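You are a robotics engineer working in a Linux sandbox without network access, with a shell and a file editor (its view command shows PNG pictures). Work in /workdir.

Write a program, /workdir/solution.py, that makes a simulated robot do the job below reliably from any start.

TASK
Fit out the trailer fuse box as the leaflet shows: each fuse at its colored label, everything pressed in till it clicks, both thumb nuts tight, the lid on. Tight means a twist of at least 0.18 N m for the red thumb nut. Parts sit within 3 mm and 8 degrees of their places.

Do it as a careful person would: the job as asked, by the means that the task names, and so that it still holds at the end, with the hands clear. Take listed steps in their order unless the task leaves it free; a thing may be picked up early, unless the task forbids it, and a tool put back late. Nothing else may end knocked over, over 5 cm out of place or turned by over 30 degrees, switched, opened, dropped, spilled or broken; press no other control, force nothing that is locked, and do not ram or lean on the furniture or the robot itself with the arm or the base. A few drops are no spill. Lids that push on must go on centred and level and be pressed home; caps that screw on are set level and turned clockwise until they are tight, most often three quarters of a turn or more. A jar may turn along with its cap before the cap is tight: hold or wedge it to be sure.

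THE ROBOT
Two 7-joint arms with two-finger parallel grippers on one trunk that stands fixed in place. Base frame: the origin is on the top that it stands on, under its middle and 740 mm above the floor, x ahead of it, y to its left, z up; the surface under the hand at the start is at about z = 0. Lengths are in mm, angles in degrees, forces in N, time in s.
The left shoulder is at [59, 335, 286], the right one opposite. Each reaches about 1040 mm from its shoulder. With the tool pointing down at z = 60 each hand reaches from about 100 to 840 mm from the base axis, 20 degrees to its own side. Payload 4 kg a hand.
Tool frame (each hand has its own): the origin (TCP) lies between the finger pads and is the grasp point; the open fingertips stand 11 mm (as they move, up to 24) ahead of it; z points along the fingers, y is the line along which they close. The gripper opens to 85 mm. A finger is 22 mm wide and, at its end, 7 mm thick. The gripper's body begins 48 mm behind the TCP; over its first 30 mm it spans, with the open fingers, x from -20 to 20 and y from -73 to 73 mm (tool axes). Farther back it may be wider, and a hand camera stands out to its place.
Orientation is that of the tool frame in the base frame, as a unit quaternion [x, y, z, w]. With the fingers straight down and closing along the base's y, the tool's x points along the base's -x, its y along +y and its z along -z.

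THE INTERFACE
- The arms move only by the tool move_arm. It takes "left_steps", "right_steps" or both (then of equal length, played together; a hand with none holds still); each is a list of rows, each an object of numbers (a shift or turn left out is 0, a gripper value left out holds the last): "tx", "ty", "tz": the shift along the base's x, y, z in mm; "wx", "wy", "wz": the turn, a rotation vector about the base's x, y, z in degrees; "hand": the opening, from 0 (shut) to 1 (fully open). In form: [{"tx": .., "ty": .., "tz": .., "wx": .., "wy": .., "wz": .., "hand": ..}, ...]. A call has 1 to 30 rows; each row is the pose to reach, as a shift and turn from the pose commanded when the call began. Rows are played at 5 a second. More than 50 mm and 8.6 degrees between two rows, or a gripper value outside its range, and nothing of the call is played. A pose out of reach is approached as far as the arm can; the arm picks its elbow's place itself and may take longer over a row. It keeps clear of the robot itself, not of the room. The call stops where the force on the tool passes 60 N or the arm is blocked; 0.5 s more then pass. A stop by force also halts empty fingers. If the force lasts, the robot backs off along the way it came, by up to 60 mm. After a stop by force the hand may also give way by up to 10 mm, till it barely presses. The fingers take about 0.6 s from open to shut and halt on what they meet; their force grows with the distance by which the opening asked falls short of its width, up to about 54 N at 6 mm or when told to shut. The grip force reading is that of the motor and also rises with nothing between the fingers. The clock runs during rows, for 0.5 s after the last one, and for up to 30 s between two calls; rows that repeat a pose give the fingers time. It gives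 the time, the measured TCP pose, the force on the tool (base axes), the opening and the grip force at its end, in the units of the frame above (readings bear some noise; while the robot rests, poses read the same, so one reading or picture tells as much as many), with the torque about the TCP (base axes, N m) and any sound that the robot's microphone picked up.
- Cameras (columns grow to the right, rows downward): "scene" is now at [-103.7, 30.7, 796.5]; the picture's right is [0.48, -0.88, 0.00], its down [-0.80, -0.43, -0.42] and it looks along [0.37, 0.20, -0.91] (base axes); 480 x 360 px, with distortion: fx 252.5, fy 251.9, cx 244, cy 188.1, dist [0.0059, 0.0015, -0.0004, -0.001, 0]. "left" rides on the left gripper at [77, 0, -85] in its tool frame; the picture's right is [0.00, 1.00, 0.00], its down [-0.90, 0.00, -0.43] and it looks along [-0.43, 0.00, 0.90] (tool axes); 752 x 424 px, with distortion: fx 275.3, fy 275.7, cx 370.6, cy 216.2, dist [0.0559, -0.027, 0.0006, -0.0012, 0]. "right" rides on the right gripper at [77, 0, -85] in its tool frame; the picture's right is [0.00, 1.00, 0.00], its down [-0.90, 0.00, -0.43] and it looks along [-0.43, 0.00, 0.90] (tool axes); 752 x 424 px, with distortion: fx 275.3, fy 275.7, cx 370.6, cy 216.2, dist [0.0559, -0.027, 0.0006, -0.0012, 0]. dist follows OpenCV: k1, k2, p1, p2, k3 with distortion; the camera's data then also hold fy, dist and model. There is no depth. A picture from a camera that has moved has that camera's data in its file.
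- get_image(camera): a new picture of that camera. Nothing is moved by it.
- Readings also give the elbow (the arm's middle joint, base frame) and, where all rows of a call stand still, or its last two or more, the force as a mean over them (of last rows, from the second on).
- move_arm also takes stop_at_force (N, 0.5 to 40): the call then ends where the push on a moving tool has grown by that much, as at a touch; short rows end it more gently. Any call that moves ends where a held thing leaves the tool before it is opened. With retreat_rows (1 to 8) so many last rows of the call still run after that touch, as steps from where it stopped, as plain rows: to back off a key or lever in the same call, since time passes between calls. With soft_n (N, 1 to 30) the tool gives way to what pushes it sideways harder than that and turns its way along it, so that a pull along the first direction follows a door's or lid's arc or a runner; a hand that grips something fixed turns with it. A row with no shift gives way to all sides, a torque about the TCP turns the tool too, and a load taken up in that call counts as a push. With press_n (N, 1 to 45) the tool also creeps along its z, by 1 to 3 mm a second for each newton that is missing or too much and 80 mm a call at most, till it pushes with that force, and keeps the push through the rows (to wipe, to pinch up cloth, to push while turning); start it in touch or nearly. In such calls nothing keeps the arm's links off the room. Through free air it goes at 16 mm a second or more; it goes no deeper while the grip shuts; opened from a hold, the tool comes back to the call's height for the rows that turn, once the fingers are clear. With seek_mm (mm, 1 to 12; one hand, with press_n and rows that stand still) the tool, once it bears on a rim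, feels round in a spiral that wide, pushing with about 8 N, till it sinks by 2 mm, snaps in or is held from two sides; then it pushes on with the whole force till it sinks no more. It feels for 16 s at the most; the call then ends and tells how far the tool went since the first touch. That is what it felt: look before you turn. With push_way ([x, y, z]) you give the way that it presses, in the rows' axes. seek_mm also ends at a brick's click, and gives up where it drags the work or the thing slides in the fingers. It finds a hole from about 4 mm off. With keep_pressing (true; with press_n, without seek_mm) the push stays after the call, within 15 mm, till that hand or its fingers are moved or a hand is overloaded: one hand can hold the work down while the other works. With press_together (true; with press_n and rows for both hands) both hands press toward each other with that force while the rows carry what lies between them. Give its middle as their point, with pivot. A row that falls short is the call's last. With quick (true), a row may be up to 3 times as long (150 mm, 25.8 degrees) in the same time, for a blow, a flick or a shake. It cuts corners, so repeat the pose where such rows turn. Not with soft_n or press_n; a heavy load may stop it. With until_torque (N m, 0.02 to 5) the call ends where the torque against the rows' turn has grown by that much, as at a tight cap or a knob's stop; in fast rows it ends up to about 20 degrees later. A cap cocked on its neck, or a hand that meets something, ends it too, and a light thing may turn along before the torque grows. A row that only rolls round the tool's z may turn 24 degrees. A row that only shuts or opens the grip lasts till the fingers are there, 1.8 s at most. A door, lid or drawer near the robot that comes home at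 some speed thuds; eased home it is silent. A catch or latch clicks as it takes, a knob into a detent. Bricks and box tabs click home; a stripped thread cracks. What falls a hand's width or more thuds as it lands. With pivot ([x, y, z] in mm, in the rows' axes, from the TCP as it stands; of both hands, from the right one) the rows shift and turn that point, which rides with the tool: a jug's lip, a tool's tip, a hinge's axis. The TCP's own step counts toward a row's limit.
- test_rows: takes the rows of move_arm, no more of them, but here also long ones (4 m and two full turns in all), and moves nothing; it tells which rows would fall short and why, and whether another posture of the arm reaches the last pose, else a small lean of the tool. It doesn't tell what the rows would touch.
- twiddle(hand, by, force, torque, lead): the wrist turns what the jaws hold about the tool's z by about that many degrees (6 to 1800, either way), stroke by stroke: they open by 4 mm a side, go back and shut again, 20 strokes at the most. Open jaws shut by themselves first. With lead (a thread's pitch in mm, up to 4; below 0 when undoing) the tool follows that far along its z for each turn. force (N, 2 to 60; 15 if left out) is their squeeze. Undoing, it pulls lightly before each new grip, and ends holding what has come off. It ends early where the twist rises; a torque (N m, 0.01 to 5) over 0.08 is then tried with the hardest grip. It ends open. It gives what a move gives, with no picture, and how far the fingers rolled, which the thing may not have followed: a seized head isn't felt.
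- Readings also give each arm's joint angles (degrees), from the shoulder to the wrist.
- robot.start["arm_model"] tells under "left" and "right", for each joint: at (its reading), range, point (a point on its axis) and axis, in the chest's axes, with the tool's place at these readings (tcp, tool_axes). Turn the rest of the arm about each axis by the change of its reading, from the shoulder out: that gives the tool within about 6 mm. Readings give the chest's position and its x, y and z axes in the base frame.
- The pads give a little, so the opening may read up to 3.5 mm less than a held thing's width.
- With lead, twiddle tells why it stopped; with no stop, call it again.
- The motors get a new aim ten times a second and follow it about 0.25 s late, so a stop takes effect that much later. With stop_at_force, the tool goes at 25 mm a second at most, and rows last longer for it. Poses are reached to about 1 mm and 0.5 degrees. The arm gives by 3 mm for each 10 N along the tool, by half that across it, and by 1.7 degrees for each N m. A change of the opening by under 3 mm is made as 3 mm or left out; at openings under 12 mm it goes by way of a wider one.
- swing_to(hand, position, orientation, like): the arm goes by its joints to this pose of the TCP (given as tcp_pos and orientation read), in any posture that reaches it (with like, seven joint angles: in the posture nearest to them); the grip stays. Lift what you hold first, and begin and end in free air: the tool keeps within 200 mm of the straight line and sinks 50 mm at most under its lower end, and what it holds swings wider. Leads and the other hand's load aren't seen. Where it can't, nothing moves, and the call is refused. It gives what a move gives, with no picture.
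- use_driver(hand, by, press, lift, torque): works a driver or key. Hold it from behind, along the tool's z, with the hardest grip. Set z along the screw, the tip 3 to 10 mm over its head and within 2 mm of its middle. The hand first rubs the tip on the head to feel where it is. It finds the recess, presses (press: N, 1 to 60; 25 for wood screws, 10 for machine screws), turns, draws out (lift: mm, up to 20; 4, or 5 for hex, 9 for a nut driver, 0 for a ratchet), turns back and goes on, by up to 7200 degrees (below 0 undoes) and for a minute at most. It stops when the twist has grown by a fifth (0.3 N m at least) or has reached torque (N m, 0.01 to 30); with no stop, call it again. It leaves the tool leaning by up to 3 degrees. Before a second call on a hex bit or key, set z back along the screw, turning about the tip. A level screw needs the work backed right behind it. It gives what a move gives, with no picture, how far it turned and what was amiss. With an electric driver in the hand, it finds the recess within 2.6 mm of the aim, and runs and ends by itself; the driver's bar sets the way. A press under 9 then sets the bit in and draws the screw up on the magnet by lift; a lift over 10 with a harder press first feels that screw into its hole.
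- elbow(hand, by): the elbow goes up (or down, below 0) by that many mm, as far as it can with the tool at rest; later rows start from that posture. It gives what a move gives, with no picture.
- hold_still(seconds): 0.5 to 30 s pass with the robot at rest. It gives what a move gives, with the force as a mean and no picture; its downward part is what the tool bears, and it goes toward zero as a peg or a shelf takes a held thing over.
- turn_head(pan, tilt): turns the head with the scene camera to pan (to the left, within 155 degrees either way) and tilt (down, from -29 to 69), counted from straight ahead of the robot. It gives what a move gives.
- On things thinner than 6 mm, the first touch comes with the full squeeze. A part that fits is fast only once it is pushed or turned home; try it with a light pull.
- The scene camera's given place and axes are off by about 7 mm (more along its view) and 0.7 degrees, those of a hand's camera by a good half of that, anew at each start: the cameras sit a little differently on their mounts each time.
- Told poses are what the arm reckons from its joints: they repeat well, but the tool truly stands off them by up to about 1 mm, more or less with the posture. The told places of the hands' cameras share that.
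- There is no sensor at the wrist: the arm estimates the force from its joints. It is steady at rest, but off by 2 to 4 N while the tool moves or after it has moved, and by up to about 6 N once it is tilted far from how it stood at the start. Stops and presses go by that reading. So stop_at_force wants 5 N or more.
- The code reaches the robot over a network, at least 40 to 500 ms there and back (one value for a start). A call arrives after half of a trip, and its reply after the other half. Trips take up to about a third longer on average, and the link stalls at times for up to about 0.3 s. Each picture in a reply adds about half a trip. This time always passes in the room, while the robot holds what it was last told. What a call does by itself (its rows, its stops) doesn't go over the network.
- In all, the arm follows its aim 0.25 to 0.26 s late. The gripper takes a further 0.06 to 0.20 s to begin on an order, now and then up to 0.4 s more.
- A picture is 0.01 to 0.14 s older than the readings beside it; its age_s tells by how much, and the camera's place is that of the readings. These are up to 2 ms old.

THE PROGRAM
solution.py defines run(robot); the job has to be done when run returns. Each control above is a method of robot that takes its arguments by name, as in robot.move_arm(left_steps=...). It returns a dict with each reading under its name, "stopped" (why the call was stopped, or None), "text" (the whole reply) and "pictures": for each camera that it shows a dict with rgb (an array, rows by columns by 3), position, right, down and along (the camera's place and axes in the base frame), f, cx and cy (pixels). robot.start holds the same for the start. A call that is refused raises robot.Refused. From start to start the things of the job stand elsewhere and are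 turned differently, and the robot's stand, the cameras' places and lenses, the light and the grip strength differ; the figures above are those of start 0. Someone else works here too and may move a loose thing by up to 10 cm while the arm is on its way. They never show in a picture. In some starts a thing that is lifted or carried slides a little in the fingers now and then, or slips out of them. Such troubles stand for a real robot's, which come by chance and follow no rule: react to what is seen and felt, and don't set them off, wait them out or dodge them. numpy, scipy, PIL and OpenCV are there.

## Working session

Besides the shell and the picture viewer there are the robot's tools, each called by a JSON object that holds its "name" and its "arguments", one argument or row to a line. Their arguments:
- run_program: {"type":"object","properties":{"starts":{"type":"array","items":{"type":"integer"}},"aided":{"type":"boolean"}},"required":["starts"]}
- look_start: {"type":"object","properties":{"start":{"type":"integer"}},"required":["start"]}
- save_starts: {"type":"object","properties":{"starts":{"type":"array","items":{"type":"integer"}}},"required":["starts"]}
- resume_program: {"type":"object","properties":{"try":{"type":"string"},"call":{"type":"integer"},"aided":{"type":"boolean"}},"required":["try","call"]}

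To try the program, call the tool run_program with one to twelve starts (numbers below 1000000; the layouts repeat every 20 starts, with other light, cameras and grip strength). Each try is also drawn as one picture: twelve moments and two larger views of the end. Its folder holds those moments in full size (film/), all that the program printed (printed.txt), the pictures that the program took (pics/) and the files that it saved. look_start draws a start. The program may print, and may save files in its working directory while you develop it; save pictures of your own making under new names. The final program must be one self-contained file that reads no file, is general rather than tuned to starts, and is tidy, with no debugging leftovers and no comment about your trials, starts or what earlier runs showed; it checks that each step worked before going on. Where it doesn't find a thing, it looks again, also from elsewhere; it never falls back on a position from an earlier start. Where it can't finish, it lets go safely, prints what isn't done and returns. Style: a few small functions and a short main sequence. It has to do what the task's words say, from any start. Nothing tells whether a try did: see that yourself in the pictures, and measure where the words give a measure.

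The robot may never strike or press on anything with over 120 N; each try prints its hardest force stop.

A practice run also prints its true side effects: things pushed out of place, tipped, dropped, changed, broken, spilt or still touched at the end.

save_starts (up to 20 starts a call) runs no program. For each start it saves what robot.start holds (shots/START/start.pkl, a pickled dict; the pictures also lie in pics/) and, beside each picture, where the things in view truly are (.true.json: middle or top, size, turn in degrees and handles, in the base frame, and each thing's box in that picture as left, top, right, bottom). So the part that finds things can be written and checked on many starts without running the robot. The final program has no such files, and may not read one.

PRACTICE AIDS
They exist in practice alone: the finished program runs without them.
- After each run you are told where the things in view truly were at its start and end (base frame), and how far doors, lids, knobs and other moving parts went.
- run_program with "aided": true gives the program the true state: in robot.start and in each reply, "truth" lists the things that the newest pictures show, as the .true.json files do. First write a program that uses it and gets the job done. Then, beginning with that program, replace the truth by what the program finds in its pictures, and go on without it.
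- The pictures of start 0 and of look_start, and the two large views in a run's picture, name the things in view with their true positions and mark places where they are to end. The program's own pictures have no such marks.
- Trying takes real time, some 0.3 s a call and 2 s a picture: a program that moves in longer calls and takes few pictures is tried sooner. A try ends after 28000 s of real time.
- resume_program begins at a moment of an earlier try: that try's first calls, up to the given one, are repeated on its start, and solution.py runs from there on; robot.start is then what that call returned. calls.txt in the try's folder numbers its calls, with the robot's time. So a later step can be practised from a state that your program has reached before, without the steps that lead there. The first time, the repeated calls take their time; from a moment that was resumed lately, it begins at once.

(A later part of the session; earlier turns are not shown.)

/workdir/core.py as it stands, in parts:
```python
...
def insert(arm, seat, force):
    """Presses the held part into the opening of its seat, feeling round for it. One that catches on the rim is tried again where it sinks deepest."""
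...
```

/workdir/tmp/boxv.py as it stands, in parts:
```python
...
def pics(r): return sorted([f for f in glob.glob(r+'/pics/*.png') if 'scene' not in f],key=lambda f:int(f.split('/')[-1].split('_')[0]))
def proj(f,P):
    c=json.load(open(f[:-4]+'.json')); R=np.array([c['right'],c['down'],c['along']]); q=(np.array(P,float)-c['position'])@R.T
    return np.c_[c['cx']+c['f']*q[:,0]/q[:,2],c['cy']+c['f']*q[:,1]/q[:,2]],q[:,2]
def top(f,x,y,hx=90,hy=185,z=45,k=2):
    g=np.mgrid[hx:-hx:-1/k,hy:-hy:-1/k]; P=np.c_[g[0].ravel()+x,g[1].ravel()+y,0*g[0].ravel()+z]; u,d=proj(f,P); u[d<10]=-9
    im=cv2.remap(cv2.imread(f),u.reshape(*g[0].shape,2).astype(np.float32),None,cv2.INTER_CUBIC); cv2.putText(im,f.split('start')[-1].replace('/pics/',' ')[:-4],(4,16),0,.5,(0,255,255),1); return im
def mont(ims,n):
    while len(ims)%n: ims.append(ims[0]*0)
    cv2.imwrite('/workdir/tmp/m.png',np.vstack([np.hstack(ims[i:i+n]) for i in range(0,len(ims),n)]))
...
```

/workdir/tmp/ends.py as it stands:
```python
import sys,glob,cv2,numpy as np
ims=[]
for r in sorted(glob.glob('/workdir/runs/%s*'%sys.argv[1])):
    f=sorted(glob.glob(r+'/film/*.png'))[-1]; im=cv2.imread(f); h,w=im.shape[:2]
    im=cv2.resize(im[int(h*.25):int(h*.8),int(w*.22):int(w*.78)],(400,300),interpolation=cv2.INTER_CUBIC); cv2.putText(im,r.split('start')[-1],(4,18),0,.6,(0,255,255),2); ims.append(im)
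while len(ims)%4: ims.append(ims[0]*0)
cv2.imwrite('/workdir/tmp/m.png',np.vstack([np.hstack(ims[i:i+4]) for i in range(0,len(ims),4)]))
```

{"name": "run_program", "arguments": {
  "starts": [410,411,412,413,414,415,416,417,418,419]
}}

```text
start 410: the program ran to its end; ended at 2241 s after 1188 calls; force stops 0; side effects: none; picture: runs/065_start410/film.png
truly, at the start (base frame, mm): main fuse middle [316.0, -89.0, 29.0], turned 0.0 degrees; green blade fuse middle [369.0, -195.0, 27.0], turned -90.0 degrees; yellow blade fuse middle [470.0, -170.0, 19.0], turned 90.0 degrees; circuit breaker middle [414.0, -241.0, 32.0], turned -90.0 degrees; orange blade fuse middle [369.0, -57.0, 27.0], turned -90.0 degrees; blue blade fuse middle [414.0, -103.0, 27.0], turned -90.0 degrees; red blade fuse middle [369.0, -103.0, 27.0], turned -90.0 degrees; orange blade fuse middle [414.0, -57.0, 27.0], turned -90.0 degrees; yellow blade fuse middle [369.0, -149.0, 27.0], turned -90.0 degrees; green blade fuse middle [414.0, -195.0, 27.0], turned -90.0 degrees; circuit breaker middle [369.0, -241.0, 32.0], turned -90.0 degrees; plug-in relay middle [252.0, 20.0, 16.0], turned -90.0 degrees; turn signal flasher middle [166.0, -70.0, 14.0], turned -151.0 degrees; plug-in relay middle [385.0, 68.0, 18.0], turned 0.0 degrees; plug-in relay middle [176.0, -148.0, 14.0], turned -111.0 degrees; red thumb nut middle [316.0, -179.0, 32.0], turned -90.0 degrees
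truly, at the end (base frame, mm): main fuse middle [300.0, 71.0, 36.0], turned -90.0 degrees; green blade fuse middle [294.0, 300.0, 40.0], turned -90.0 degrees; yellow blade fuse middle [253.0, 221.0, 40.0], turned 90.0 degrees; circuit breaker middle [253.0, 140.0, 45.0], turned -90.0 degrees; orange blade fuse middle [294.0, 180.0, 40.0], turned -90.0 degrees; red blade fuse middle [253.0, 300.0, 40.0], turned -90.0 degrees; orange blade fuse middle [253.0, 260.0, 40.0], turned -90.0 degrees; yellow blade fuse middle [294.0, 260.0, 40.0], turned -90.0 degrees; green blade fuse middle [253.0, 180.0, 40.0], turned -90.0 degrees; circuit breaker middle [294.0, 220.0, 45.0], turned -90.0 degrees; plug-in relay middle [346.0, 298.0, 43.0], turned -90.0 degrees; turn signal flasher middle [346.0, 246.0, 45.0], turned -89.0 degrees; plug-in relay middle [346.0, 194.0, 43.0], turned -90.0 degrees; plug-in relay middle [345.0, 142.0, 43.0], turned -90.0 degrees; red thumb nut middle [331.0, 70.0, 41.0], turned -110.0 degrees; red thumb nut middle [269.0, 70.0, 41.0], turned -157.0 degrees
green at (-6, 80): it doesn't click
The fuse box is fitted out.

start 411: the program ran to its end; ended at 2354 s after 1167 calls; force stops 0; side effects: none; picture: runs/065_start411/film.png
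truly, at the start (base frame, mm): main fuse middle [307.0, -10.0, 29.0], turned 0.0 degrees; green blade fuse middle [360.0, -116.0, 27.0], turned -90.0 degrees; yellow blade fuse middle [605.0, 2.0, 5.0], turned 42.0 degrees; circuit breaker middle [405.0, -162.0, 32.0], turned -90.0 degrees; orange blade fuse middle [360.0, 22.0, 27.0], turned -90.0 degrees; blue blade fuse middle [405.0, -24.0, 27.0], turned -90.0 degrees; red blade fuse middle [360.0, -24.0, 27.0], turned -90.0 degrees; orange blade fuse middle [396.0, 91.0, 9.0], turned 89.0 degrees; yellow blade fuse middle [360.0, -70.0, 27.0], turned -90.0 degrees; green blade fuse middle [405.0, -116.0, 27.0], turned -90.0 degrees; circuit breaker middle [360.0, -162.0, 32.0], turned -90.0 degrees; plug-in relay middle [290.0, 145.0, 19.0], turned 90.0 degrees; turn signal flasher middle [339.0, -239.0, 14.0], turned 173.0 degrees; plug-in relay middle [452.0, 213.0, 14.0], turned -156.0 degrees; plug-in relay middle [462.0, -219.0, 14.0], turned -51.0 degrees; red thumb nut middle [307.0, -100.0, 32.0], turned -90.0 degrees
truly, at the end (base frame, mm): main fuse middle [350.0, 121.0, 36.0], turned 90.0 degrees; green blade fuse middle [344.0, 350.0, 40.0], turned 90.0 degrees; yellow blade fuse middle [344.0, 310.0, 40.0], turned -90.0 degrees; circuit breaker middle [344.0, 270.0, 45.0], turned -90.0 degrees; plug-in relay middle [396.0, 244.0, 43.0], turned -90.0 degrees; turn signal flasher middle [396.0, 296.0, 45.0], turned -89.0 degrees; plug-in relay middle [396.0, 348.0, 43.0], turned -90.0 degrees; plug-in relay middle [396.0, 192.0, 43.0], turned -90.0 degrees; red thumb nut middle [381.0, 120.0, 41.0], turned -124.0 degrees; red thumb nut middle [319.0, 120.0, 41.0], turned -116.0 degrees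; fuse box lid middle [350.0, 270.0, 53.0], turned -90.0 degrees
The fuse box is fitted out.

start 412: the program ran to its end; ended at 2246 s after 1178 calls; force stops 0; side effects: none; picture: runs/065_start412/film.png
truly, at the start (base frame, mm): main fuse middle [278.0, -372.0, 29.0], turned 12.0 degrees; green blade fuse middle [351.0, -465.0, 27.0], turned -78.0 degrees; yellow blade fuse middle [386.0, -411.0, 27.0], turned -78.0 degrees; circuit breaker middle [405.0, -501.0, 32.0], turned -78.0 degrees; orange blade fuse middle [323.0, -330.0, 27.0], turned -78.0 degrees; blue blade fuse middle [377.0, -366.0, 27.0], turned -78.0 degrees; red blade fuse middle [333.0, -375.0, 27.0], turned -78.0 degrees; orange blade fuse middle [460.0, -236.0, 5.0], turned -58.0 degrees; yellow blade fuse middle [342.0, -420.0, 27.0], turned -78.0 degrees; green blade fuse middle [395.0, -456.0, 27.0], turned -78.0 degrees; circuit breaker middle [361.0, -510.0, 32.0], turned -78.0 degrees; plug-in relay middle [334.0, -214.0, 18.0], turned -93.0 degrees; turn signal flasher middle [353.0, -577.0, 14.0], turned -86.0 degrees; plug-in relay middle [257.0, -530.0, 14.0], turned -2.0 degrees; plug-in relay middle [494.0, -110.0, 14.0], turned -102.0 degrees; red thumb nut middle [296.0, -460.0, 32.0], turned -78.0 degrees
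truly, at the end (base frame, mm): main fuse middle [349.0, -180.0, 36.0], turned 90.0 degrees; green blade fuse middle [344.0, 50.0, 40.0], turned 90.0 degrees; yellow blade fuse middle [303.0, -30.0, 40.0], turned 90.0 degrees; circuit breaker middle [303.0, -110.0, 45.0], turned 90.0 degrees; orange blade fuse middle [344.0, -70.0, 40.0], turned -90.0 degrees; blue blade fuse middle [344.0, -110.0, 40.0], turned -90.0 degrees; red blade fuse middle [303.0, 50.0, 40.0], turned 90.0 degrees; orange blade fuse middle [303.0, 10.0, 40.0], turned 90.0 degrees; yellow blade fuse middle [344.0, 10.0, 40.0], turned 90.0 degrees; green blade fuse middle [303.0, -70.0, 40.0], turned 90.0 degrees; circuit breaker middle [344.0, -30.0, 45.0], turned 90.0 degrees; plug-in relay middle [396.0, -108.0, 43.0], turned -90.0 degrees; turn signal flasher middle [396.0, -4.0, 45.0], turned -90.0 degrees; plug-in relay middle [396.0, -56.0, 43.0], turned -90.0 degrees; plug-in relay middle [396.0, 48.0, 42.0], turned -90.0 degrees; red thumb nut middle [381.0, -180.0, 41.0], turned -14.0 degrees
relay at (47, 78): it doesn't click
relay at (47, 78): stopped (left hand): the held thing left the tool; the commanded pose is now the measured one
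The fuse box is fitted out.

start 413: the program ran to its end; ended at 2036 s after 973 calls; force stops 1, the hardest at 60 N; side effects: none; picture: runs/065_start413/film.png
truly, at the start (base frame, mm): main fuse middle [240.0, -443.0, 29.0], turned -9.0 degrees; green blade fuse middle [277.0, -556.0, 27.0], turned -99.0 degrees; yellow blade fuse middle [328.0, -518.0, 27.0], turned -99.0 degrees; circuit breaker middle [314.0, -609.0, 32.0], turned -99.0 degrees; orange blade fuse middle [298.0, -420.0, 27.0], turned -99.0 degrees; blue blade fuse middle [465.0, -471.0, 5.0], turned -95.0 degrees; red blade fuse middle [291.0, -465.0, 27.0], turned -99.0 degrees; orange blade fuse middle [486.0, -202.0, 5.0], turned -95.0 degrees; yellow blade fuse middle [284.0, -511.0, 27.0], turned -99.0 degrees; green blade fuse middle [526.0, -576.0, 5.0], turned 174.0 degrees; circuit breaker middle [270.0, -602.0, 32.0], turned -99.0 degrees; plug-in relay middle [484.0, -258.0, 14.0], turned -166.0 degrees; turn signal flasher middle [538.0, -481.0, 14.0], turned -164.0 degrees; plug-in relay middle [165.0, -632.0, 14.0], turned 120.0 degrees; plug-in relay middle [364.0, -336.0, 14.0], turned 114.0 degrees; red thumb nut middle [227.0, -532.0, 32.0], turned -99.0 degrees
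truly, at the end (base frame, mm): main fuse middle [349.0, -280.0, 36.0], turned 90.0 degrees; green blade fuse middle [344.0, -50.0, 40.0], turned 90.0 degrees; yellow blade fuse middle [303.0, -130.0, 40.0], turned 90.0 degrees; circuit breaker middle [303.0, -210.0, 45.0], turned 90.0 degrees; orange blade fuse middle [344.0, -170.0, 40.0], turned -90.0 degrees; blue blade fuse middle [344.0, -210.0, 40.0], turned -90.0 degrees; red blade fuse middle [303.0, -50.0, 40.0], turned 90.0 degrees; orange blade fuse middle [303.0, -90.0, 40.0], turned 90.0 degrees; yellow blade fuse middle [344.0, -90.0, 40.0], turned 90.0 degrees; green blade fuse middle [303.0, -170.0, 40.0], turned 90.0 degrees; circuit breaker middle [344.0, -130.0, 45.0], turned 90.0 degrees; plug-in relay middle [396.0, -156.0, 44.0], turned -90.0 degrees; turn signal flasher middle [396.0, -104.0, 45.0], turned -89.0 degrees; plug-in relay middle [396.0, -208.0, 44.0], turned -90.0 degrees; plug-in relay middle [396.0, -52.0, 43.0], turned -90.0 degrees; red thumb nut middle [381.0, -280.0, 41.0], turned -70.0 degrees
relay at (47, -78): it isn't where it should be
The fuse box is fitted out.

start 414: the program ran to its end; ended at 2200 s after 984 calls; force stops 0; side effects: none; picture: runs/065_start414/film.png
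truly, at the start (base frame, mm): main fuse middle [307.0, -10.0, 29.0], turned 0.0 degrees; green blade fuse middle [360.0, -116.0, 27.0], turned -90.0 degrees; yellow blade fuse middle [405.0, -70.0, 27.0], turned -90.0 degrees; circuit breaker middle [405.0, -162.0, 32.0], turned -90.0 degrees; orange blade fuse middle [305.0, 82.0, 8.0], turned 43.0 degrees; blue blade fuse middle [405.0, -24.0, 27.0], turned -90.0 degrees; red blade fuse middle [360.0, -24.0, 27.0], turned -90.0 degrees; orange blade fuse middle [558.0, -4.0, 5.0], turned -105.0 degrees; yellow blade fuse middle [360.0, -70.0, 27.0], turned -90.0 degrees; green blade fuse middle [405.0, -116.0, 27.0], turned -90.0 degrees; circuit breaker middle [360.0, -162.0, 32.0], turned -90.0 degrees; plug-in relay middle [246.0, -47.0, 14.0], turned -25.0 degrees; turn signal flasher middle [227.0, -156.0, 14.0], turned 11.0 degrees; plug-in relay middle [466.0, 138.0, 14.0], turned -142.0 degrees; plug-in relay middle [316.0, -233.0, 14.0], turned -73.0 degrees; red thumb nut middle [307.0, -100.0, 32.0], turned -90.0 degrees
truly, at the end (base frame, mm): main fuse middle [349.0, 120.0, 36.0], turned -90.0 degrees; green blade fuse middle [344.0, 351.0, 40.0], turned 90.0 degrees; yellow blade fuse middle [303.0, 271.0, 40.0], turned -90.0 degrees; circuit breaker middle [303.0, 190.0, 45.0], turned -90.0 degrees; orange blade fuse middle [344.0, 230.0, 40.0], turned 90.0 degrees; blue blade fuse middle [344.0, 190.0, 40.0], turned -90.0 degrees; red blade fuse middle [303.0, 350.0, 40.0], turned 90.0 degrees; orange blade fuse middle [303.0, 310.0, 40.0], turned 90.0 degrees; yellow blade fuse middle [344.0, 310.0, 40.0], turned -90.0 degrees; green blade fuse middle [303.0, 230.0, 40.0], turned -90.0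 degrees; circuit breaker middle [344.0, 270.0, 45.0], turned -90.0 degrees; plug-in relay middle [396.0, 192.0, 43.0], turned -90.0 degrees; turn signal flasher middle [396.0, 296.0, 45.0], turned -90.0 degrees; plug-in relay middle [396.0, 348.0, 43.0], turned -90.0 degrees; plug-in relay middle [396.0, 244.0, 43.0], turned -90.0 degrees; red thumb nut middle [381.0, 120.0, 41.0], turned -118.0 degrees
The fuse box is fitted out.

start 415: the program ran to its end; ended at 2113 s after 1034 calls; force stops 0; side effects: none; picture: runs/065_start415/film.png
truly, at the start (base frame, mm): main fuse middle [260.0, -20.0, 29.0], turned -4.0 degrees; green blade fuse middle [306.0, -129.0, 27.0], turned -94.0 degrees; yellow blade fuse middle [354.0, -86.0, 27.0], turned -94.0 degrees; circuit breaker middle [348.0, -178.0, 32.0], turned -94.0 degrees; orange blade fuse middle [331.0, 144.0, 16.0], turned 61.0 degrees; blue blade fuse middle [415.0, -13.0, 19.0], turned -94.0 degrees; red blade fuse middle [312.0, -37.0, 27.0], turned -94.0 degrees; orange blade fuse middle [414.0, 87.0, 9.0], turned -139.0 degrees; yellow blade fuse middle [309.0, -83.0, 27.0], turned -94.0 degrees; green blade fuse middle [351.0, -132.0, 27.0], turned -94.0 degrees; circuit breaker middle [303.0, -175.0, 32.0], turned -94.0 degrees; plug-in relay middle [502.0, 138.0, 14.0], turned 3.0 degrees; turn signal flasher middle [423.0, 127.0, 18.0], turned 116.0 degrees; plug-in relay middle [464.0, -70.0, 14.0], turned 66.0 degrees; plug-in relay middle [388.0, -253.0, 14.0], turned 73.0 degrees; red thumb nut middle [254.0, -110.0, 32.0], turned -94.0 degrees
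truly, at the end (base frame, mm): main fuse middle [349.0, 120.0, 36.0], turned 90.0 degrees; green blade fuse middle [344.0, 350.0, 40.0], turned 90.0 degrees; yellow blade fuse middle [303.0, 270.0, 40.0], turned 90.0 degrees; circuit breaker middle [303.0, 190.0, 45.0], turned -90.0 degrees; orange blade fuse middle [303.0, 310.0, 40.0], turned 90.0 degrees; blue blade fuse middle [344.0, 190.0, 40.0], turned -90.0 degrees; red blade fuse middle [303.0, 350.0, 40.0], turned 90.0 degrees; orange blade fuse middle [344.0, 230.0, 40.0], turned 90.0 degrees; yellow blade fuse middle [344.0, 310.0, 40.0], turned -90.0 degrees; green blade fuse middle [303.0, 230.0, 40.0], turned -90.0 degrees; circuit breaker middle [344.0, 270.0, 45.0], turned 90.0 degrees; plug-in relay middle [396.0, 348.0, 43.0], turned -90.0 degrees; turn signal flasher middle [396.0, 296.0, 45.0], turned -89.0 degrees; plug-in relay middle [396.0, 192.0, 43.0], turned -90.0 degrees; plug-in relay middle [396.0, 244.0, 43.0], turned -90.0 degrees; red thumb nut middle [381.0, 120.0, 41.0], turned -112.0 degrees
yellow at (-47, 0): it isn't where it should be
green at (-47, -40): it isn't where it should be
The fuse box is fitted out.

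start 416: the program ran to its end; ended at 2804 s after 1434 calls; force stops 0; side effects: none; picture: runs/065_start416/film.png
truly, at the start (base frame, mm): main fuse middle [307.0, -10.0, 29.0], turned 0.0 degrees; green blade fuse middle [360.0, -116.0, 27.0], turned -90.0 degrees; yellow blade fuse middle [597.0, -59.0, 5.0], turned 60.0 degrees; circuit breaker middle [405.0, -162.0, 32.0], turned -90.0 degrees; orange blade fuse middle [360.0, 22.0, 27.0], turned -90.0 degrees; blue blade fuse middle [405.0, -24.0, 27.0], turned -90.0 degrees; red blade fuse middle [360.0, -24.0, 27.0], turned -90.0 degrees; orange blade fuse middle [413.0, 89.0, 9.0], turned -144.0 degrees; yellow blade fuse middle [360.0, -70.0, 27.0], turned -90.0 degrees; green blade fuse middle [405.0, -116.0, 27.0], turned -90.0 degrees; circuit breaker middle [360.0, -162.0, 32.0], turned -90.0 degrees; plug-in relay middle [542.0, -204.0, 14.0], turned -39.0 degrees; turn signal flasher middle [221.0, -178.0, 14.0], turned -163.0 degrees; plug-in relay middle [461.0, -107.0, 30.0], turned 52.0 degrees; plug-in relay middle [466.0, 155.0, 14.0], turned 61.0 degrees; red thumb nut middle [307.0, -100.0, 32.0], turned -90.0 degrees
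truly, at the end (base frame, mm): main fuse middle [351.0, 121.0, 36.0], turned 90.0 degrees; green blade fuse middle [344.0, 351.0, 40.0], turned -90.0 degrees; yellow blade fuse middle [303.0, 270.0, 40.0], turned 90.0 degrees; circuit breaker middle [303.0, 190.0, 45.0], turned -90.0 degrees; orange blade fuse middle [344.0, 230.0, 40.0], turned -90.0 degrees; blue blade fuse middle [344.0, 190.0, 40.0], turned -90.0 degrees; red blade fuse middle [303.0, 351.0, 40.0], turned -90.0 degrees; orange blade fuse middle [303.0, 310.0, 40.0], turned 90.0 degrees; yellow blade fuse middle [344.0, 310.0, 40.0], turned -90.0 degrees; green blade fuse middle [303.0, 230.0, 40.0], turned 90.0 degrees; circuit breaker middle [344.0, 270.0, 45.0], turned -90.0 degrees; plug-in relay middle [396.0, 244.0, 43.0], turned -90.0 degrees; turn signal flasher middle [396.0, 296.0, 45.0], turned -90.0 degrees; plug-in relay middle [396.0, 193.0, 43.0], turned -90.0 degrees; plug-in relay middle [396.0, 348.0, 43.0], turned -90.0 degrees; red thumb nut middle [381.0, 120.0, 41.0], turned -121.0 degrees
flasher at (47, 26): it doesn't click
The fuse box is fitted out.

start 417: the program ran to its end; ended at 2329 s after 1154 calls; force stops 0; side effects: none; picture: runs/065_start417/film.png
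truly, at the start (base frame, mm): main fuse middle [317.0, -21.0, 29.0], turned 1.0 degrees; green blade fuse middle [371.0, -126.0, 27.0], turned -89.0 degrees; yellow blade fuse middle [472.0, -66.0, 19.0], turned -89.0 degrees; circuit breaker middle [417.0, -171.0, 32.0], turned -89.0 degrees; orange blade fuse middle [370.0, 12.0, 27.0], turned -89.0 degrees; blue blade fuse middle [415.0, -33.0, 27.0], turned -89.0 degrees; red blade fuse middle [370.0, -34.0, 27.0], turned -89.0 degrees; orange blade fuse middle [412.0, 137.0, 9.0], turned -66.0 degrees; yellow blade fuse middle [371.0, -80.0, 27.0], turned -89.0 degrees; green blade fuse middle [416.0, -125.0, 27.0], turned -89.0 degrees; circuit breaker middle [372.0, -172.0, 32.0], turned -89.0 degrees; plug-in relay middle [295.0, 133.0, 18.0], turned 96.0 degrees; turn signal flasher middle [294.0, -244.0, 14.0], turned -68.0 degrees; plug-in relay middle [463.0, 129.0, 14.0], turned -8.0 degrees; plug-in relay middle [366.0, 72.0, 15.0], turned -112.0 degrees; red thumb nut middle [318.0, -111.0, 32.0], turned -89.0 degrees
truly, at the end (base frame, mm): main fuse middle [349.0, 119.0, 36.0], turned 90.0 degrees; green blade fuse middle [344.0, 350.0, 40.0], turned -90.0 degrees; yellow blade fuse middle [303.0, 270.0, 40.0], turned -90.0 degrees; circuit breaker middle [303.0, 190.0, 45.0], turned -90.0 degrees; orange blade fuse middle [344.0, 230.0, 40.0], turned -90.0 degrees; blue blade fuse middle [344.0, 190.0, 40.0], turned -90.0 degrees; red blade fuse middle [303.0, 350.0, 40.0], turned -90.0 degrees; yellow blade fuse middle [344.0, 310.0, 40.0], turned 90.0 degrees; green blade fuse middle [303.0, 230.0, 40.0], turned -90.0 degrees; circuit breaker middle [344.0, 270.0, 45.0], turned -90.0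 degrees; plug-in relay middle [396.0, 192.0, 44.0], turned -90.0 degrees; turn signal flasher middle [396.0, 296.0, 45.0], turned -90.0 degrees; plug-in relay middle [396.0, 244.0, 43.0], turned -90.0 degrees; plug-in relay middle [396.0, 348.0, 43.0], turned -90.0 degrees; red thumb nut middle [381.0, 120.0, 41.0], turned -111.0 degrees; red thumb nut middle [319.0, 120.0, 41.0], turned -116.0 degrees
orange at (-47, 40): it isn't where it should be
The fuse box is fitted out.

start 418: the program ran to its end; ended at 2080 s after 1048 calls; force stops 0; side effects: none; picture: runs/065_start418/film.png
truly, at the start (base frame, mm): main fuse middle [207.0, -10.0, 29.0], turned 0.0 degrees; green blade fuse middle [260.0, -116.0, 27.0], turned -90.0 degrees; yellow blade fuse middle [305.0, -70.0, 27.0], turned -90.0 degrees; circuit breaker middle [305.0, -162.0, 32.0], turned -90.0 degrees; orange blade fuse middle [252.0, 85.0, 9.0], turned -133.0 degrees; blue blade fuse middle [305.0, -24.0, 27.0], turned -90.0 degrees; red blade fuse middle [260.0, -24.0, 27.0], turned -90.0 degrees; orange blade fuse middle [380.0, 117.0, 5.0], turned -101.0 degrees; yellow blade fuse middle [260.0, -70.0, 27.0], turned -90.0 degrees; green blade fuse middle [305.0, -116.0, 27.0], turned -90.0 degrees; circuit breaker middle [260.0, -162.0, 32.0], turned -90.0 degrees; plug-in relay middle [129.0, 175.0, 14.0], turned -8.0 degrees; turn signal flasher middle [429.0, -117.0, 14.0], turned 10.0 degrees; plug-in relay middle [357.0, 242.0, 14.0], turned -128.0 degrees; plug-in relay middle [152.0, -123.0, 14.0], turned -113.0 degrees; red thumb nut middle [207.0, -100.0, 32.0], turned -90.0 degrees
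truly, at the end (base frame, mm): main fuse middle [249.0, 121.0, 36.0], turned -90.0 degrees; green blade fuse middle [244.0, 350.0, 40.0], turned -90.0 degrees; yellow blade fuse middle [203.0, 270.0, 40.0], turned -90.0 degrees; circuit breaker middle [203.0, 190.0, 45.0], turned -90.0 degrees; orange blade fuse middle [244.0, 230.0, 40.0], turned 90.0 degrees; blue blade fuse middle [244.0, 190.0, 40.0], turned -90.0 degrees; red blade fuse middle [203.0, 350.0, 40.0], turned -90.0 degrees; orange blade fuse middle [203.0, 310.0, 40.0], turned 90.0 degrees; yellow blade fuse middle [244.0, 310.0, 40.0], turned -90.0 degrees; green blade fuse middle [203.0, 230.0, 40.0], turned -90.0 degrees; circuit breaker middle [244.0, 270.0, 45.0], turned -90.0 degrees; plug-in relay middle [296.0, 348.0, 43.0], turned -90.0 degrees; turn signal flasher middle [296.0, 296.0, 45.0], turned -89.0 degrees; plug-in relay middle [296.0, 192.0, 43.0], turned -90.0 degrees; plug-in relay middle [296.0, 244.0, 43.0], turned -90.0 degrees; red thumb nut middle [281.0, 120.0, 41.0], turned -116.0 degrees
The fuse box is fitted out.

start 419: the program ran to its end; ended at 2569 s after 1333 calls; force stops 0; side effects: none; picture: runs/065_start419/film.png
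truly, at the start (base frame, mm): main fuse middle [139.0, -12.0, 29.0], turned -45.0 degrees; green blade fuse middle [102.0, -124.0, 27.0], turned -135.0 degrees; yellow blade fuse middle [166.0, -124.0, 27.0], turned -135.0 degrees; circuit breaker middle [101.0, -189.0, 32.0], turned -135.0 degrees; orange blade fuse middle [255.0, -10.0, 7.0], turned 69.0 degrees; blue blade fuse middle [199.0, -91.0, 27.0], turned -135.0 degrees; red blade fuse middle [167.0, -59.0, 27.0], turned -135.0 degrees; orange blade fuse middle [397.0, 3.0, 5.0], turned -33.0 degrees; yellow blade fuse middle [134.0, -92.0, 27.0], turned -135.0 degrees; green blade fuse middle [246.0, -231.0, 5.0], turned 121.0 degrees; circuit breaker middle [69.0, -157.0, 32.0], turned -135.0 degrees; plug-in relay middle [-8.0, -175.0, 14.0], turned 32.0 degrees; turn signal flasher middle [37.0, -217.0, 14.0], turned -102.0 degrees; plug-in relay middle [193.0, 145.0, 14.0], turned -43.0 degrees; plug-in relay middle [95.0, 53.0, 14.0], turned 58.0 degrees; red thumb nut middle [76.0, -76.0, 32.0], turned -135.0 degrees
truly, at the end (base frame, mm): main fuse middle [262.0, 51.0, 36.0], turned -135.0 degrees; green blade fuse middle [420.0, 217.0, 40.0], turned 45.0 degrees; yellow blade fuse middle [334.0, 189.0, 40.0], turned -135.0 degrees; circuit breaker middle [278.0, 132.0, 45.0], turned -135.0 degrees; orange blade fuse middle [363.0, 217.0, 40.0], turned -135.0 degrees; blue blade fuse middle [307.0, 103.0, 40.0], turned -135.0 degrees; red blade fuse middle [391.0, 246.0, 40.0], turned -135.0 degrees; orange blade fuse middle [335.0, 132.0, 40.0], turned 45.0 degrees; yellow blade fuse middle [392.0, 188.0, 40.0], turned 45.0 degrees; green blade fuse middle [306.0, 161.0, 40.0], turned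 45.0 degrees; circuit breaker middle [363.0, 160.0, 45.0], turned -135.0 degrees; plug-in relay middle [382.0, 105.0, 43.0], turned -135.0 degrees; turn signal flasher middle [418.0, 142.0, 45.0], turned -135.0 degrees; plug-in relay middle [455.0, 179.0, 43.0], turned -135.0 degrees; plug-in relay middle [345.0, 68.0, 43.0], turned -135.0 degrees; red thumb nut middle [240.0, 71.0, 41.0], turned -11.0 degrees
flasher at (47, 26): no hand gets at it
thumb nut at (31, -150): stopped (left hand): the held thing left the tool; the commanded pose is now the measured one
The fuse box is fitted out.
```

```bash
cd /workdir; python tmp/ends.py 065 && cp tmp/m.png tmp/ends065.png; cat tmp/boxv.py; ls runs/065_start411/pics | tail -8
```

```text
import sys,glob,cv2,json,numpy as np
def pics(r): return sorted([f for f in glob.glob(r+'/pics/*.png') if 'scene' not in f],key=lambda f:int(f.split('/')[-1].split('_')[0]))
def proj(f,P):
    c=json.load(open(f[:-4]+'.json')); R=np.array([c['right'],c['down'],c['along']]); q=(np.array(P,float)-c['position'])@R.T
    return np.c_[c['cx']+c['f']*q[:,0]/q[:,2],c['cy']+c['f']*q[:,1]/q[:,2]],q[:,2]
def top(f,x,y,hx=90,hy=185,z=45,k=2):
    g=np.mgrid[hx:-hx:-1/k,hy:-hy:-1/k]; P=np.c_[g[0].ravel()+x,g[1].ravel()+y,0*g[0].ravel()+z]; u,d=proj(f,P); u[d<10]=-9
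    im=cv2.remap(cv2.imread(f),u.reshape(*g[0].shape,2).astype(np.float32),None,cv2.INTER_CUBIC); cv2.putText(im,f.split('start')[-1].replace('/pics/',' ')[:-4],(4,16),0,.5,(0,255,255),1); return im
def mont(ims,n):
    while len(ims)%n: ims.append(ims[0]*0)
    cv2.imwrite('/workdir/tmp/m.png',np.vstack([np.hstack(ims[i:i+n]) for i in range(0,len(ims),n)]))
if __name__=='__main__':
    ims=[]
    for s,x,y in ((201,250,270),(203,350,270),(204,250,270)):
        ok=[f for f in pics('/workdir/runs/048_start%d'%s) for u,d in [proj(f,[(x+a,y+b,40) for a in (-60,60) for b in (-100,100)])] if (d>0).all() and (abs(u-(376,212))<(376,212)).all()]
        ims+=[top(f,x,y-30,k=1.4) for f in ok[-3:]]
    mont(ims,3)
889_right.json
889_right.png
923_left.json
923_left.png
956_left.json
956_left.png
982_left.json
982_left.png
```

View /workdir/tmp/ends065.png

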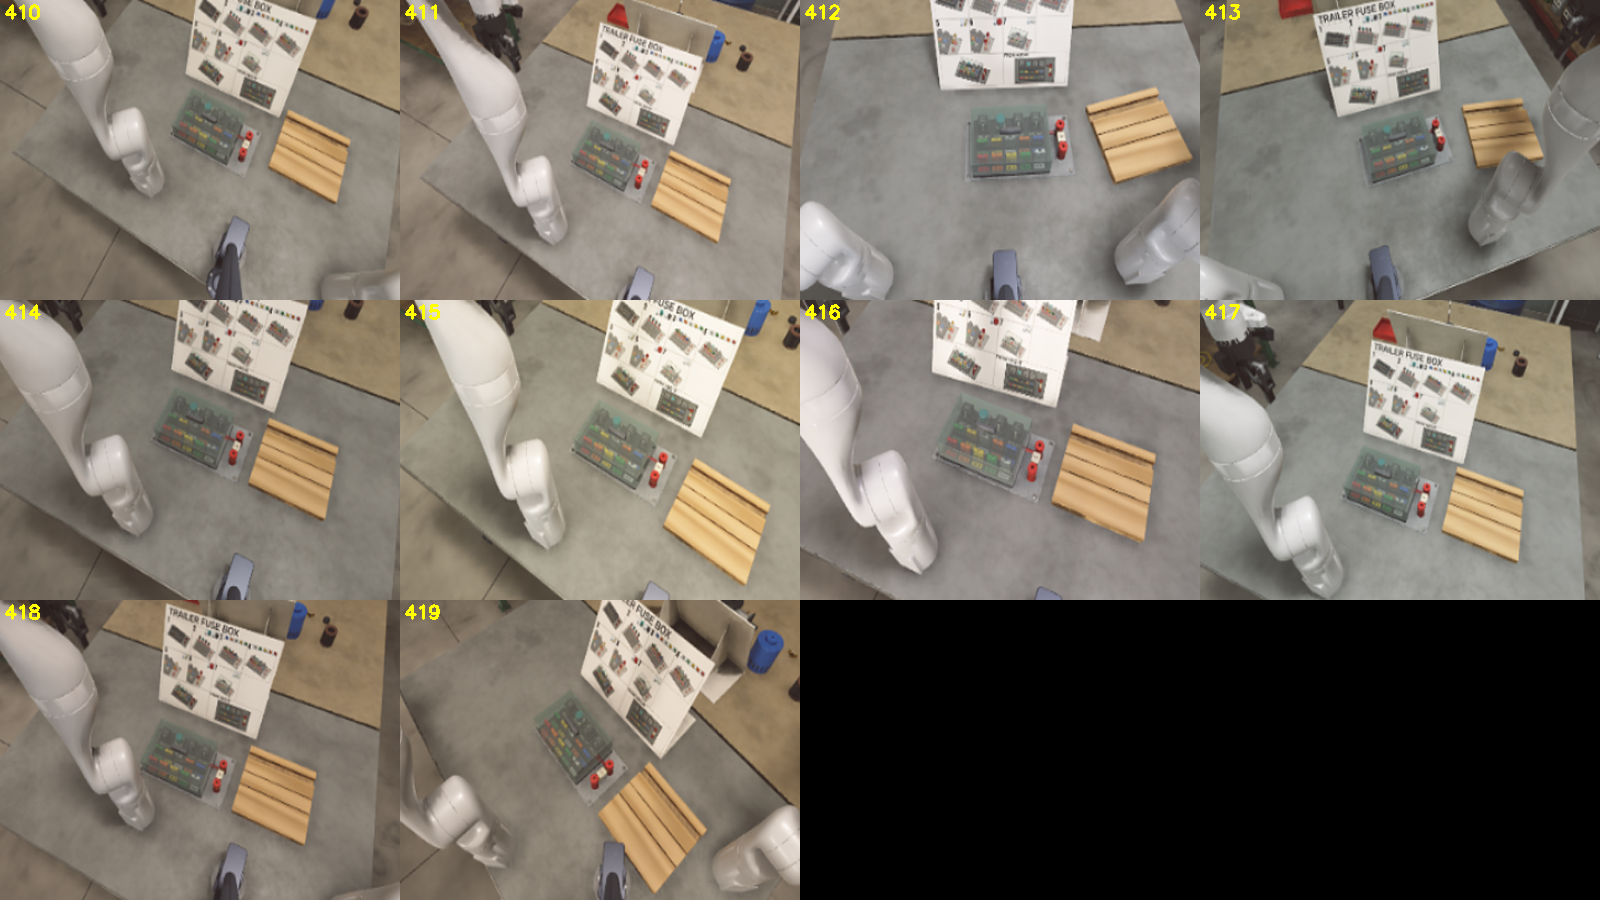

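```bash
cd /workdir && python - <<'E'
import sys; sys.path.insert(0,'tmp')
from boxv import *
ims=[]
for s,x,y in ((410,300,220),(411,350,270),(417,350,270)):
    ok=[f for f in pics('/workdir/runs/065_start%d'%s) for u,d in [proj(f,[(x+a,y+b,40) for a in (-60,10) for b in (-95,95)])] if (d>0).all() and (abs(u-(376,212))<(376,212)).all()]
    ims+=[top(f,x,y-30,k=1.6) for f in ok[-3:]]
mont(ims,3)
E
```

```text
(no output)
```

View /workdir/tmp/m.png

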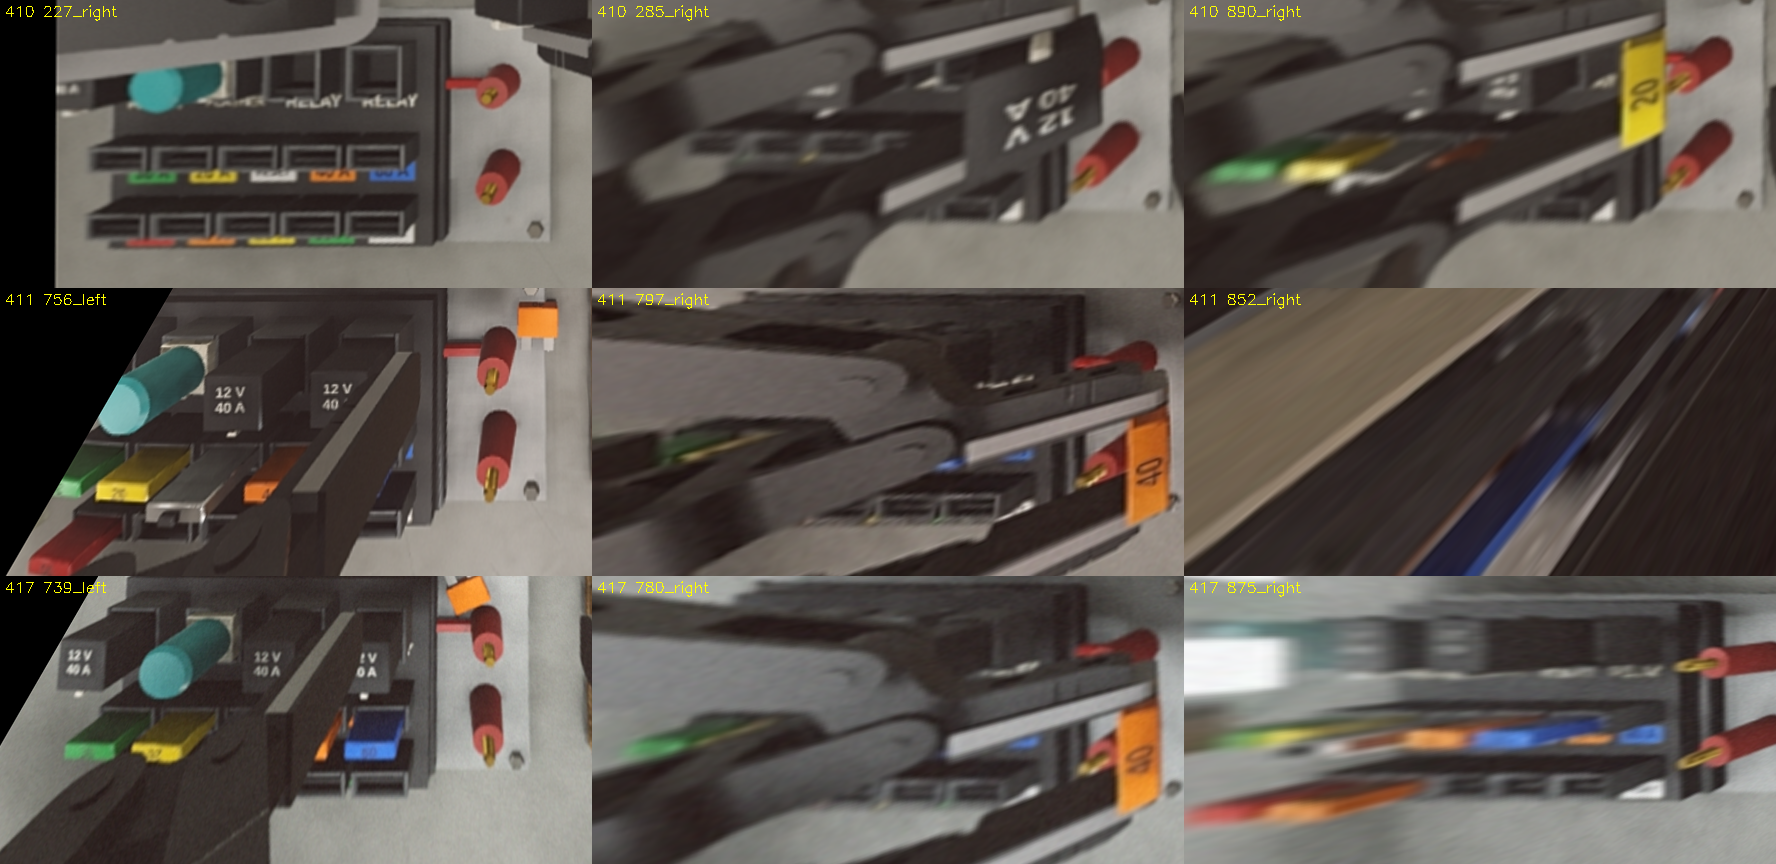

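```bash
cd /workdir; cmp solution.py old/solution_065.py && echo same; wc -l solution.py; ls runs | tail -15; ls runs/065_start411 runs/065_start411/film | head -40
```

```text
same
1558 solution.py
062_start329
062_start339
062_start377
063_start339
064_start339
065_start410
065_start411
065_start412
065_start413
065_start414
065_start415
065_start416
065_start417
065_start418
065_start419
runs/065_start411:
calls.txt
film
film.png
pics
printed.txt
solution.py

runs/065_start411/film:
00_0s.png
01_63s.png
02_119s.png
03_241s.png
04_377s.png
05_586s.png
06_804s.png
07_1110s.png
08_1365s.png
09_1684s.png
10_1979s.png
11_2354s.png
```

View /workdir/runs/065_start411/film.png

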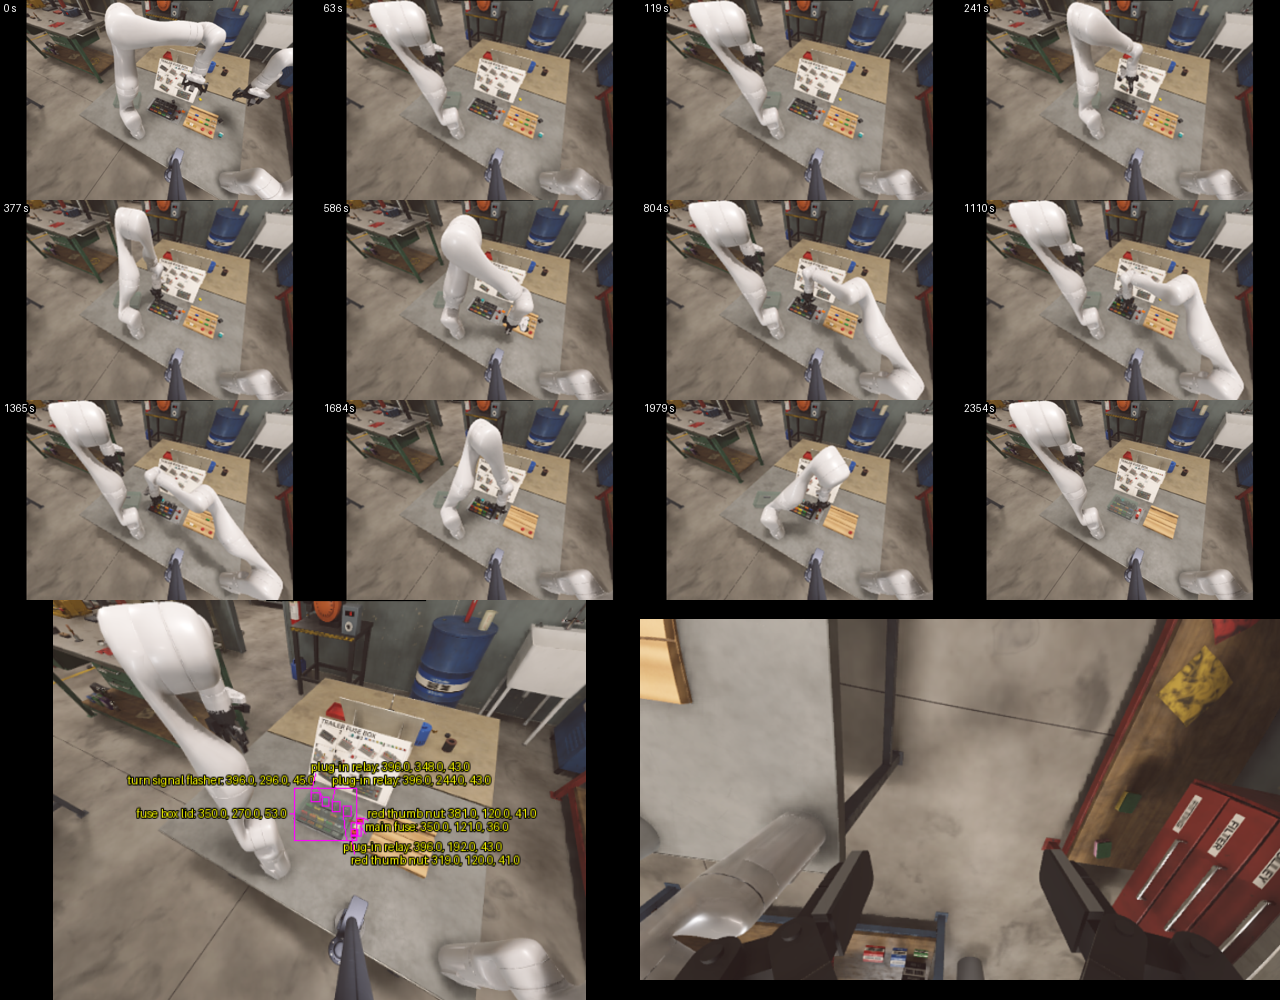

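```bash
cd /workdir; cat runs/065_start411/printed.txt | cut -c1-220 | head -60; echo; cat runs/065_start410/printed.txt | cut -c1-220 | head -40; cat tmp/ends.py
```

```text
The fuse box is fitted out.

green at (-6, 80): it doesn't click
The fuse box is fitted out.
import sys,glob,cv2,numpy as np
ims=[]
for r in sorted(glob.glob('/workdir/runs/%s*'%sys.argv[1])):
    f=sorted(glob.glob(r+'/film/*.png'))[-1]; im=cv2.imread(f); h,w=im.shape[:2]
    im=cv2.resize(im[int(h*.25):int(h*.8),int(w*.22):int(w*.78)],(400,300),interpolation=cv2.INTER_CUBIC); cv2.putText(im,r.split('start')[-1],(4,18),0,.6,(0,255,255),2); ims.append(im)
while len(ims)%4: ims.append(ims[0]*0)
cv2.imwrite('/workdir/tmp/m.png',np.vstack([np.hstack(ims[i:i+4]) for i in range(0,len(ims),4)]))
```

```bash
cd /workdir; ls runs/065_start411/pics | grep png | tail -30 | tr '\n' ' '; echo; ls runs/065_start410/pics | grep png | tail -30 | tr '\n' ' '; echo;  ls runs/065_start417/pics | grep png | tail -30 | tr '\n' ' '; cat > tmp/lastpics.py <<'E'
import sys,glob,cv2,numpy as np
r=sys.argv[1]; n=int(sys.argv[2]); skip=int(sys.argv[3]) if len(sys.argv)>3 else 0
fs=[f for f in sorted(glob.glob(r+'/pics/*.png'),key=lambda f:int(f.split('/')[-1].split('_')[0])) if 'scene' not in f]
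fs=fs[len(fs)-n-skip:len(fs)-skip]
ims=[]
for f in fs:
    im=cv2.resize(cv2.imread(f),(500,282),interpolation=cv2.INTER_AREA); cv2.putText(im,f.split('/')[-1],(4,18),0,.6,(0,255,255),2); ims.append(im)
while len(ims)%3: ims.append(ims[0]*0)
cv2.imwrite('/workdir/tmp/m.png',np.vstack([np.hstack(ims[i:i+3]) for i in range(0,len(ims),3)]))
E
python tmp/lastpics.py runs/065_start411 15
```

```text
506_right.png 546_left.png 581_left.png 615_right.png 647_right.png 685_right.png 723_left.png 753_left.png 756_left.png 759_left.png 762_left.png 777_left.png 780_left.png 783_left.png 786_left.png 796_left.png 797_right.png 839_right.png 843_right.png 847_right.png 852_right.png 866_right.png 869_right.png 872_right.png 875_right.png 888_left.png 889_right.png 923_left.png 956_left.png 982_left.png 
209_right.png 212_right.png 215_right.png 226_left.png 227_right.png 264_left.png 267_left.png 270_left.png 274_left.png 284_left.png 285_right.png 329_right.png 592_right.png 642_right.png 672_right.png 710_right.png 752_right.png 798_right.png 842_right.png 846_right.png 850_right.png 853_right.png 867_right.png 871_right.png 874_right.png 879_left.png 889_left.png 890_right.png 930_right.png 973_right.png 
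512_left.png 543_left.png 581_right.png 614_right.png 658_right.png 698_left.png 728_left.png 736_left.png 739_left.png 742_left.png 760_left.png 763_left.png 766_left.png 769_left.png 779_left.png 780_right.png 830_right.png 835_right.png 839_right.png 842_right.png 854_right.png 857_right.png 860_right.png 864_right.png 874_left.png 875_right.png 912_left.png 943_left.png 971_left.png 997_left.png 
```

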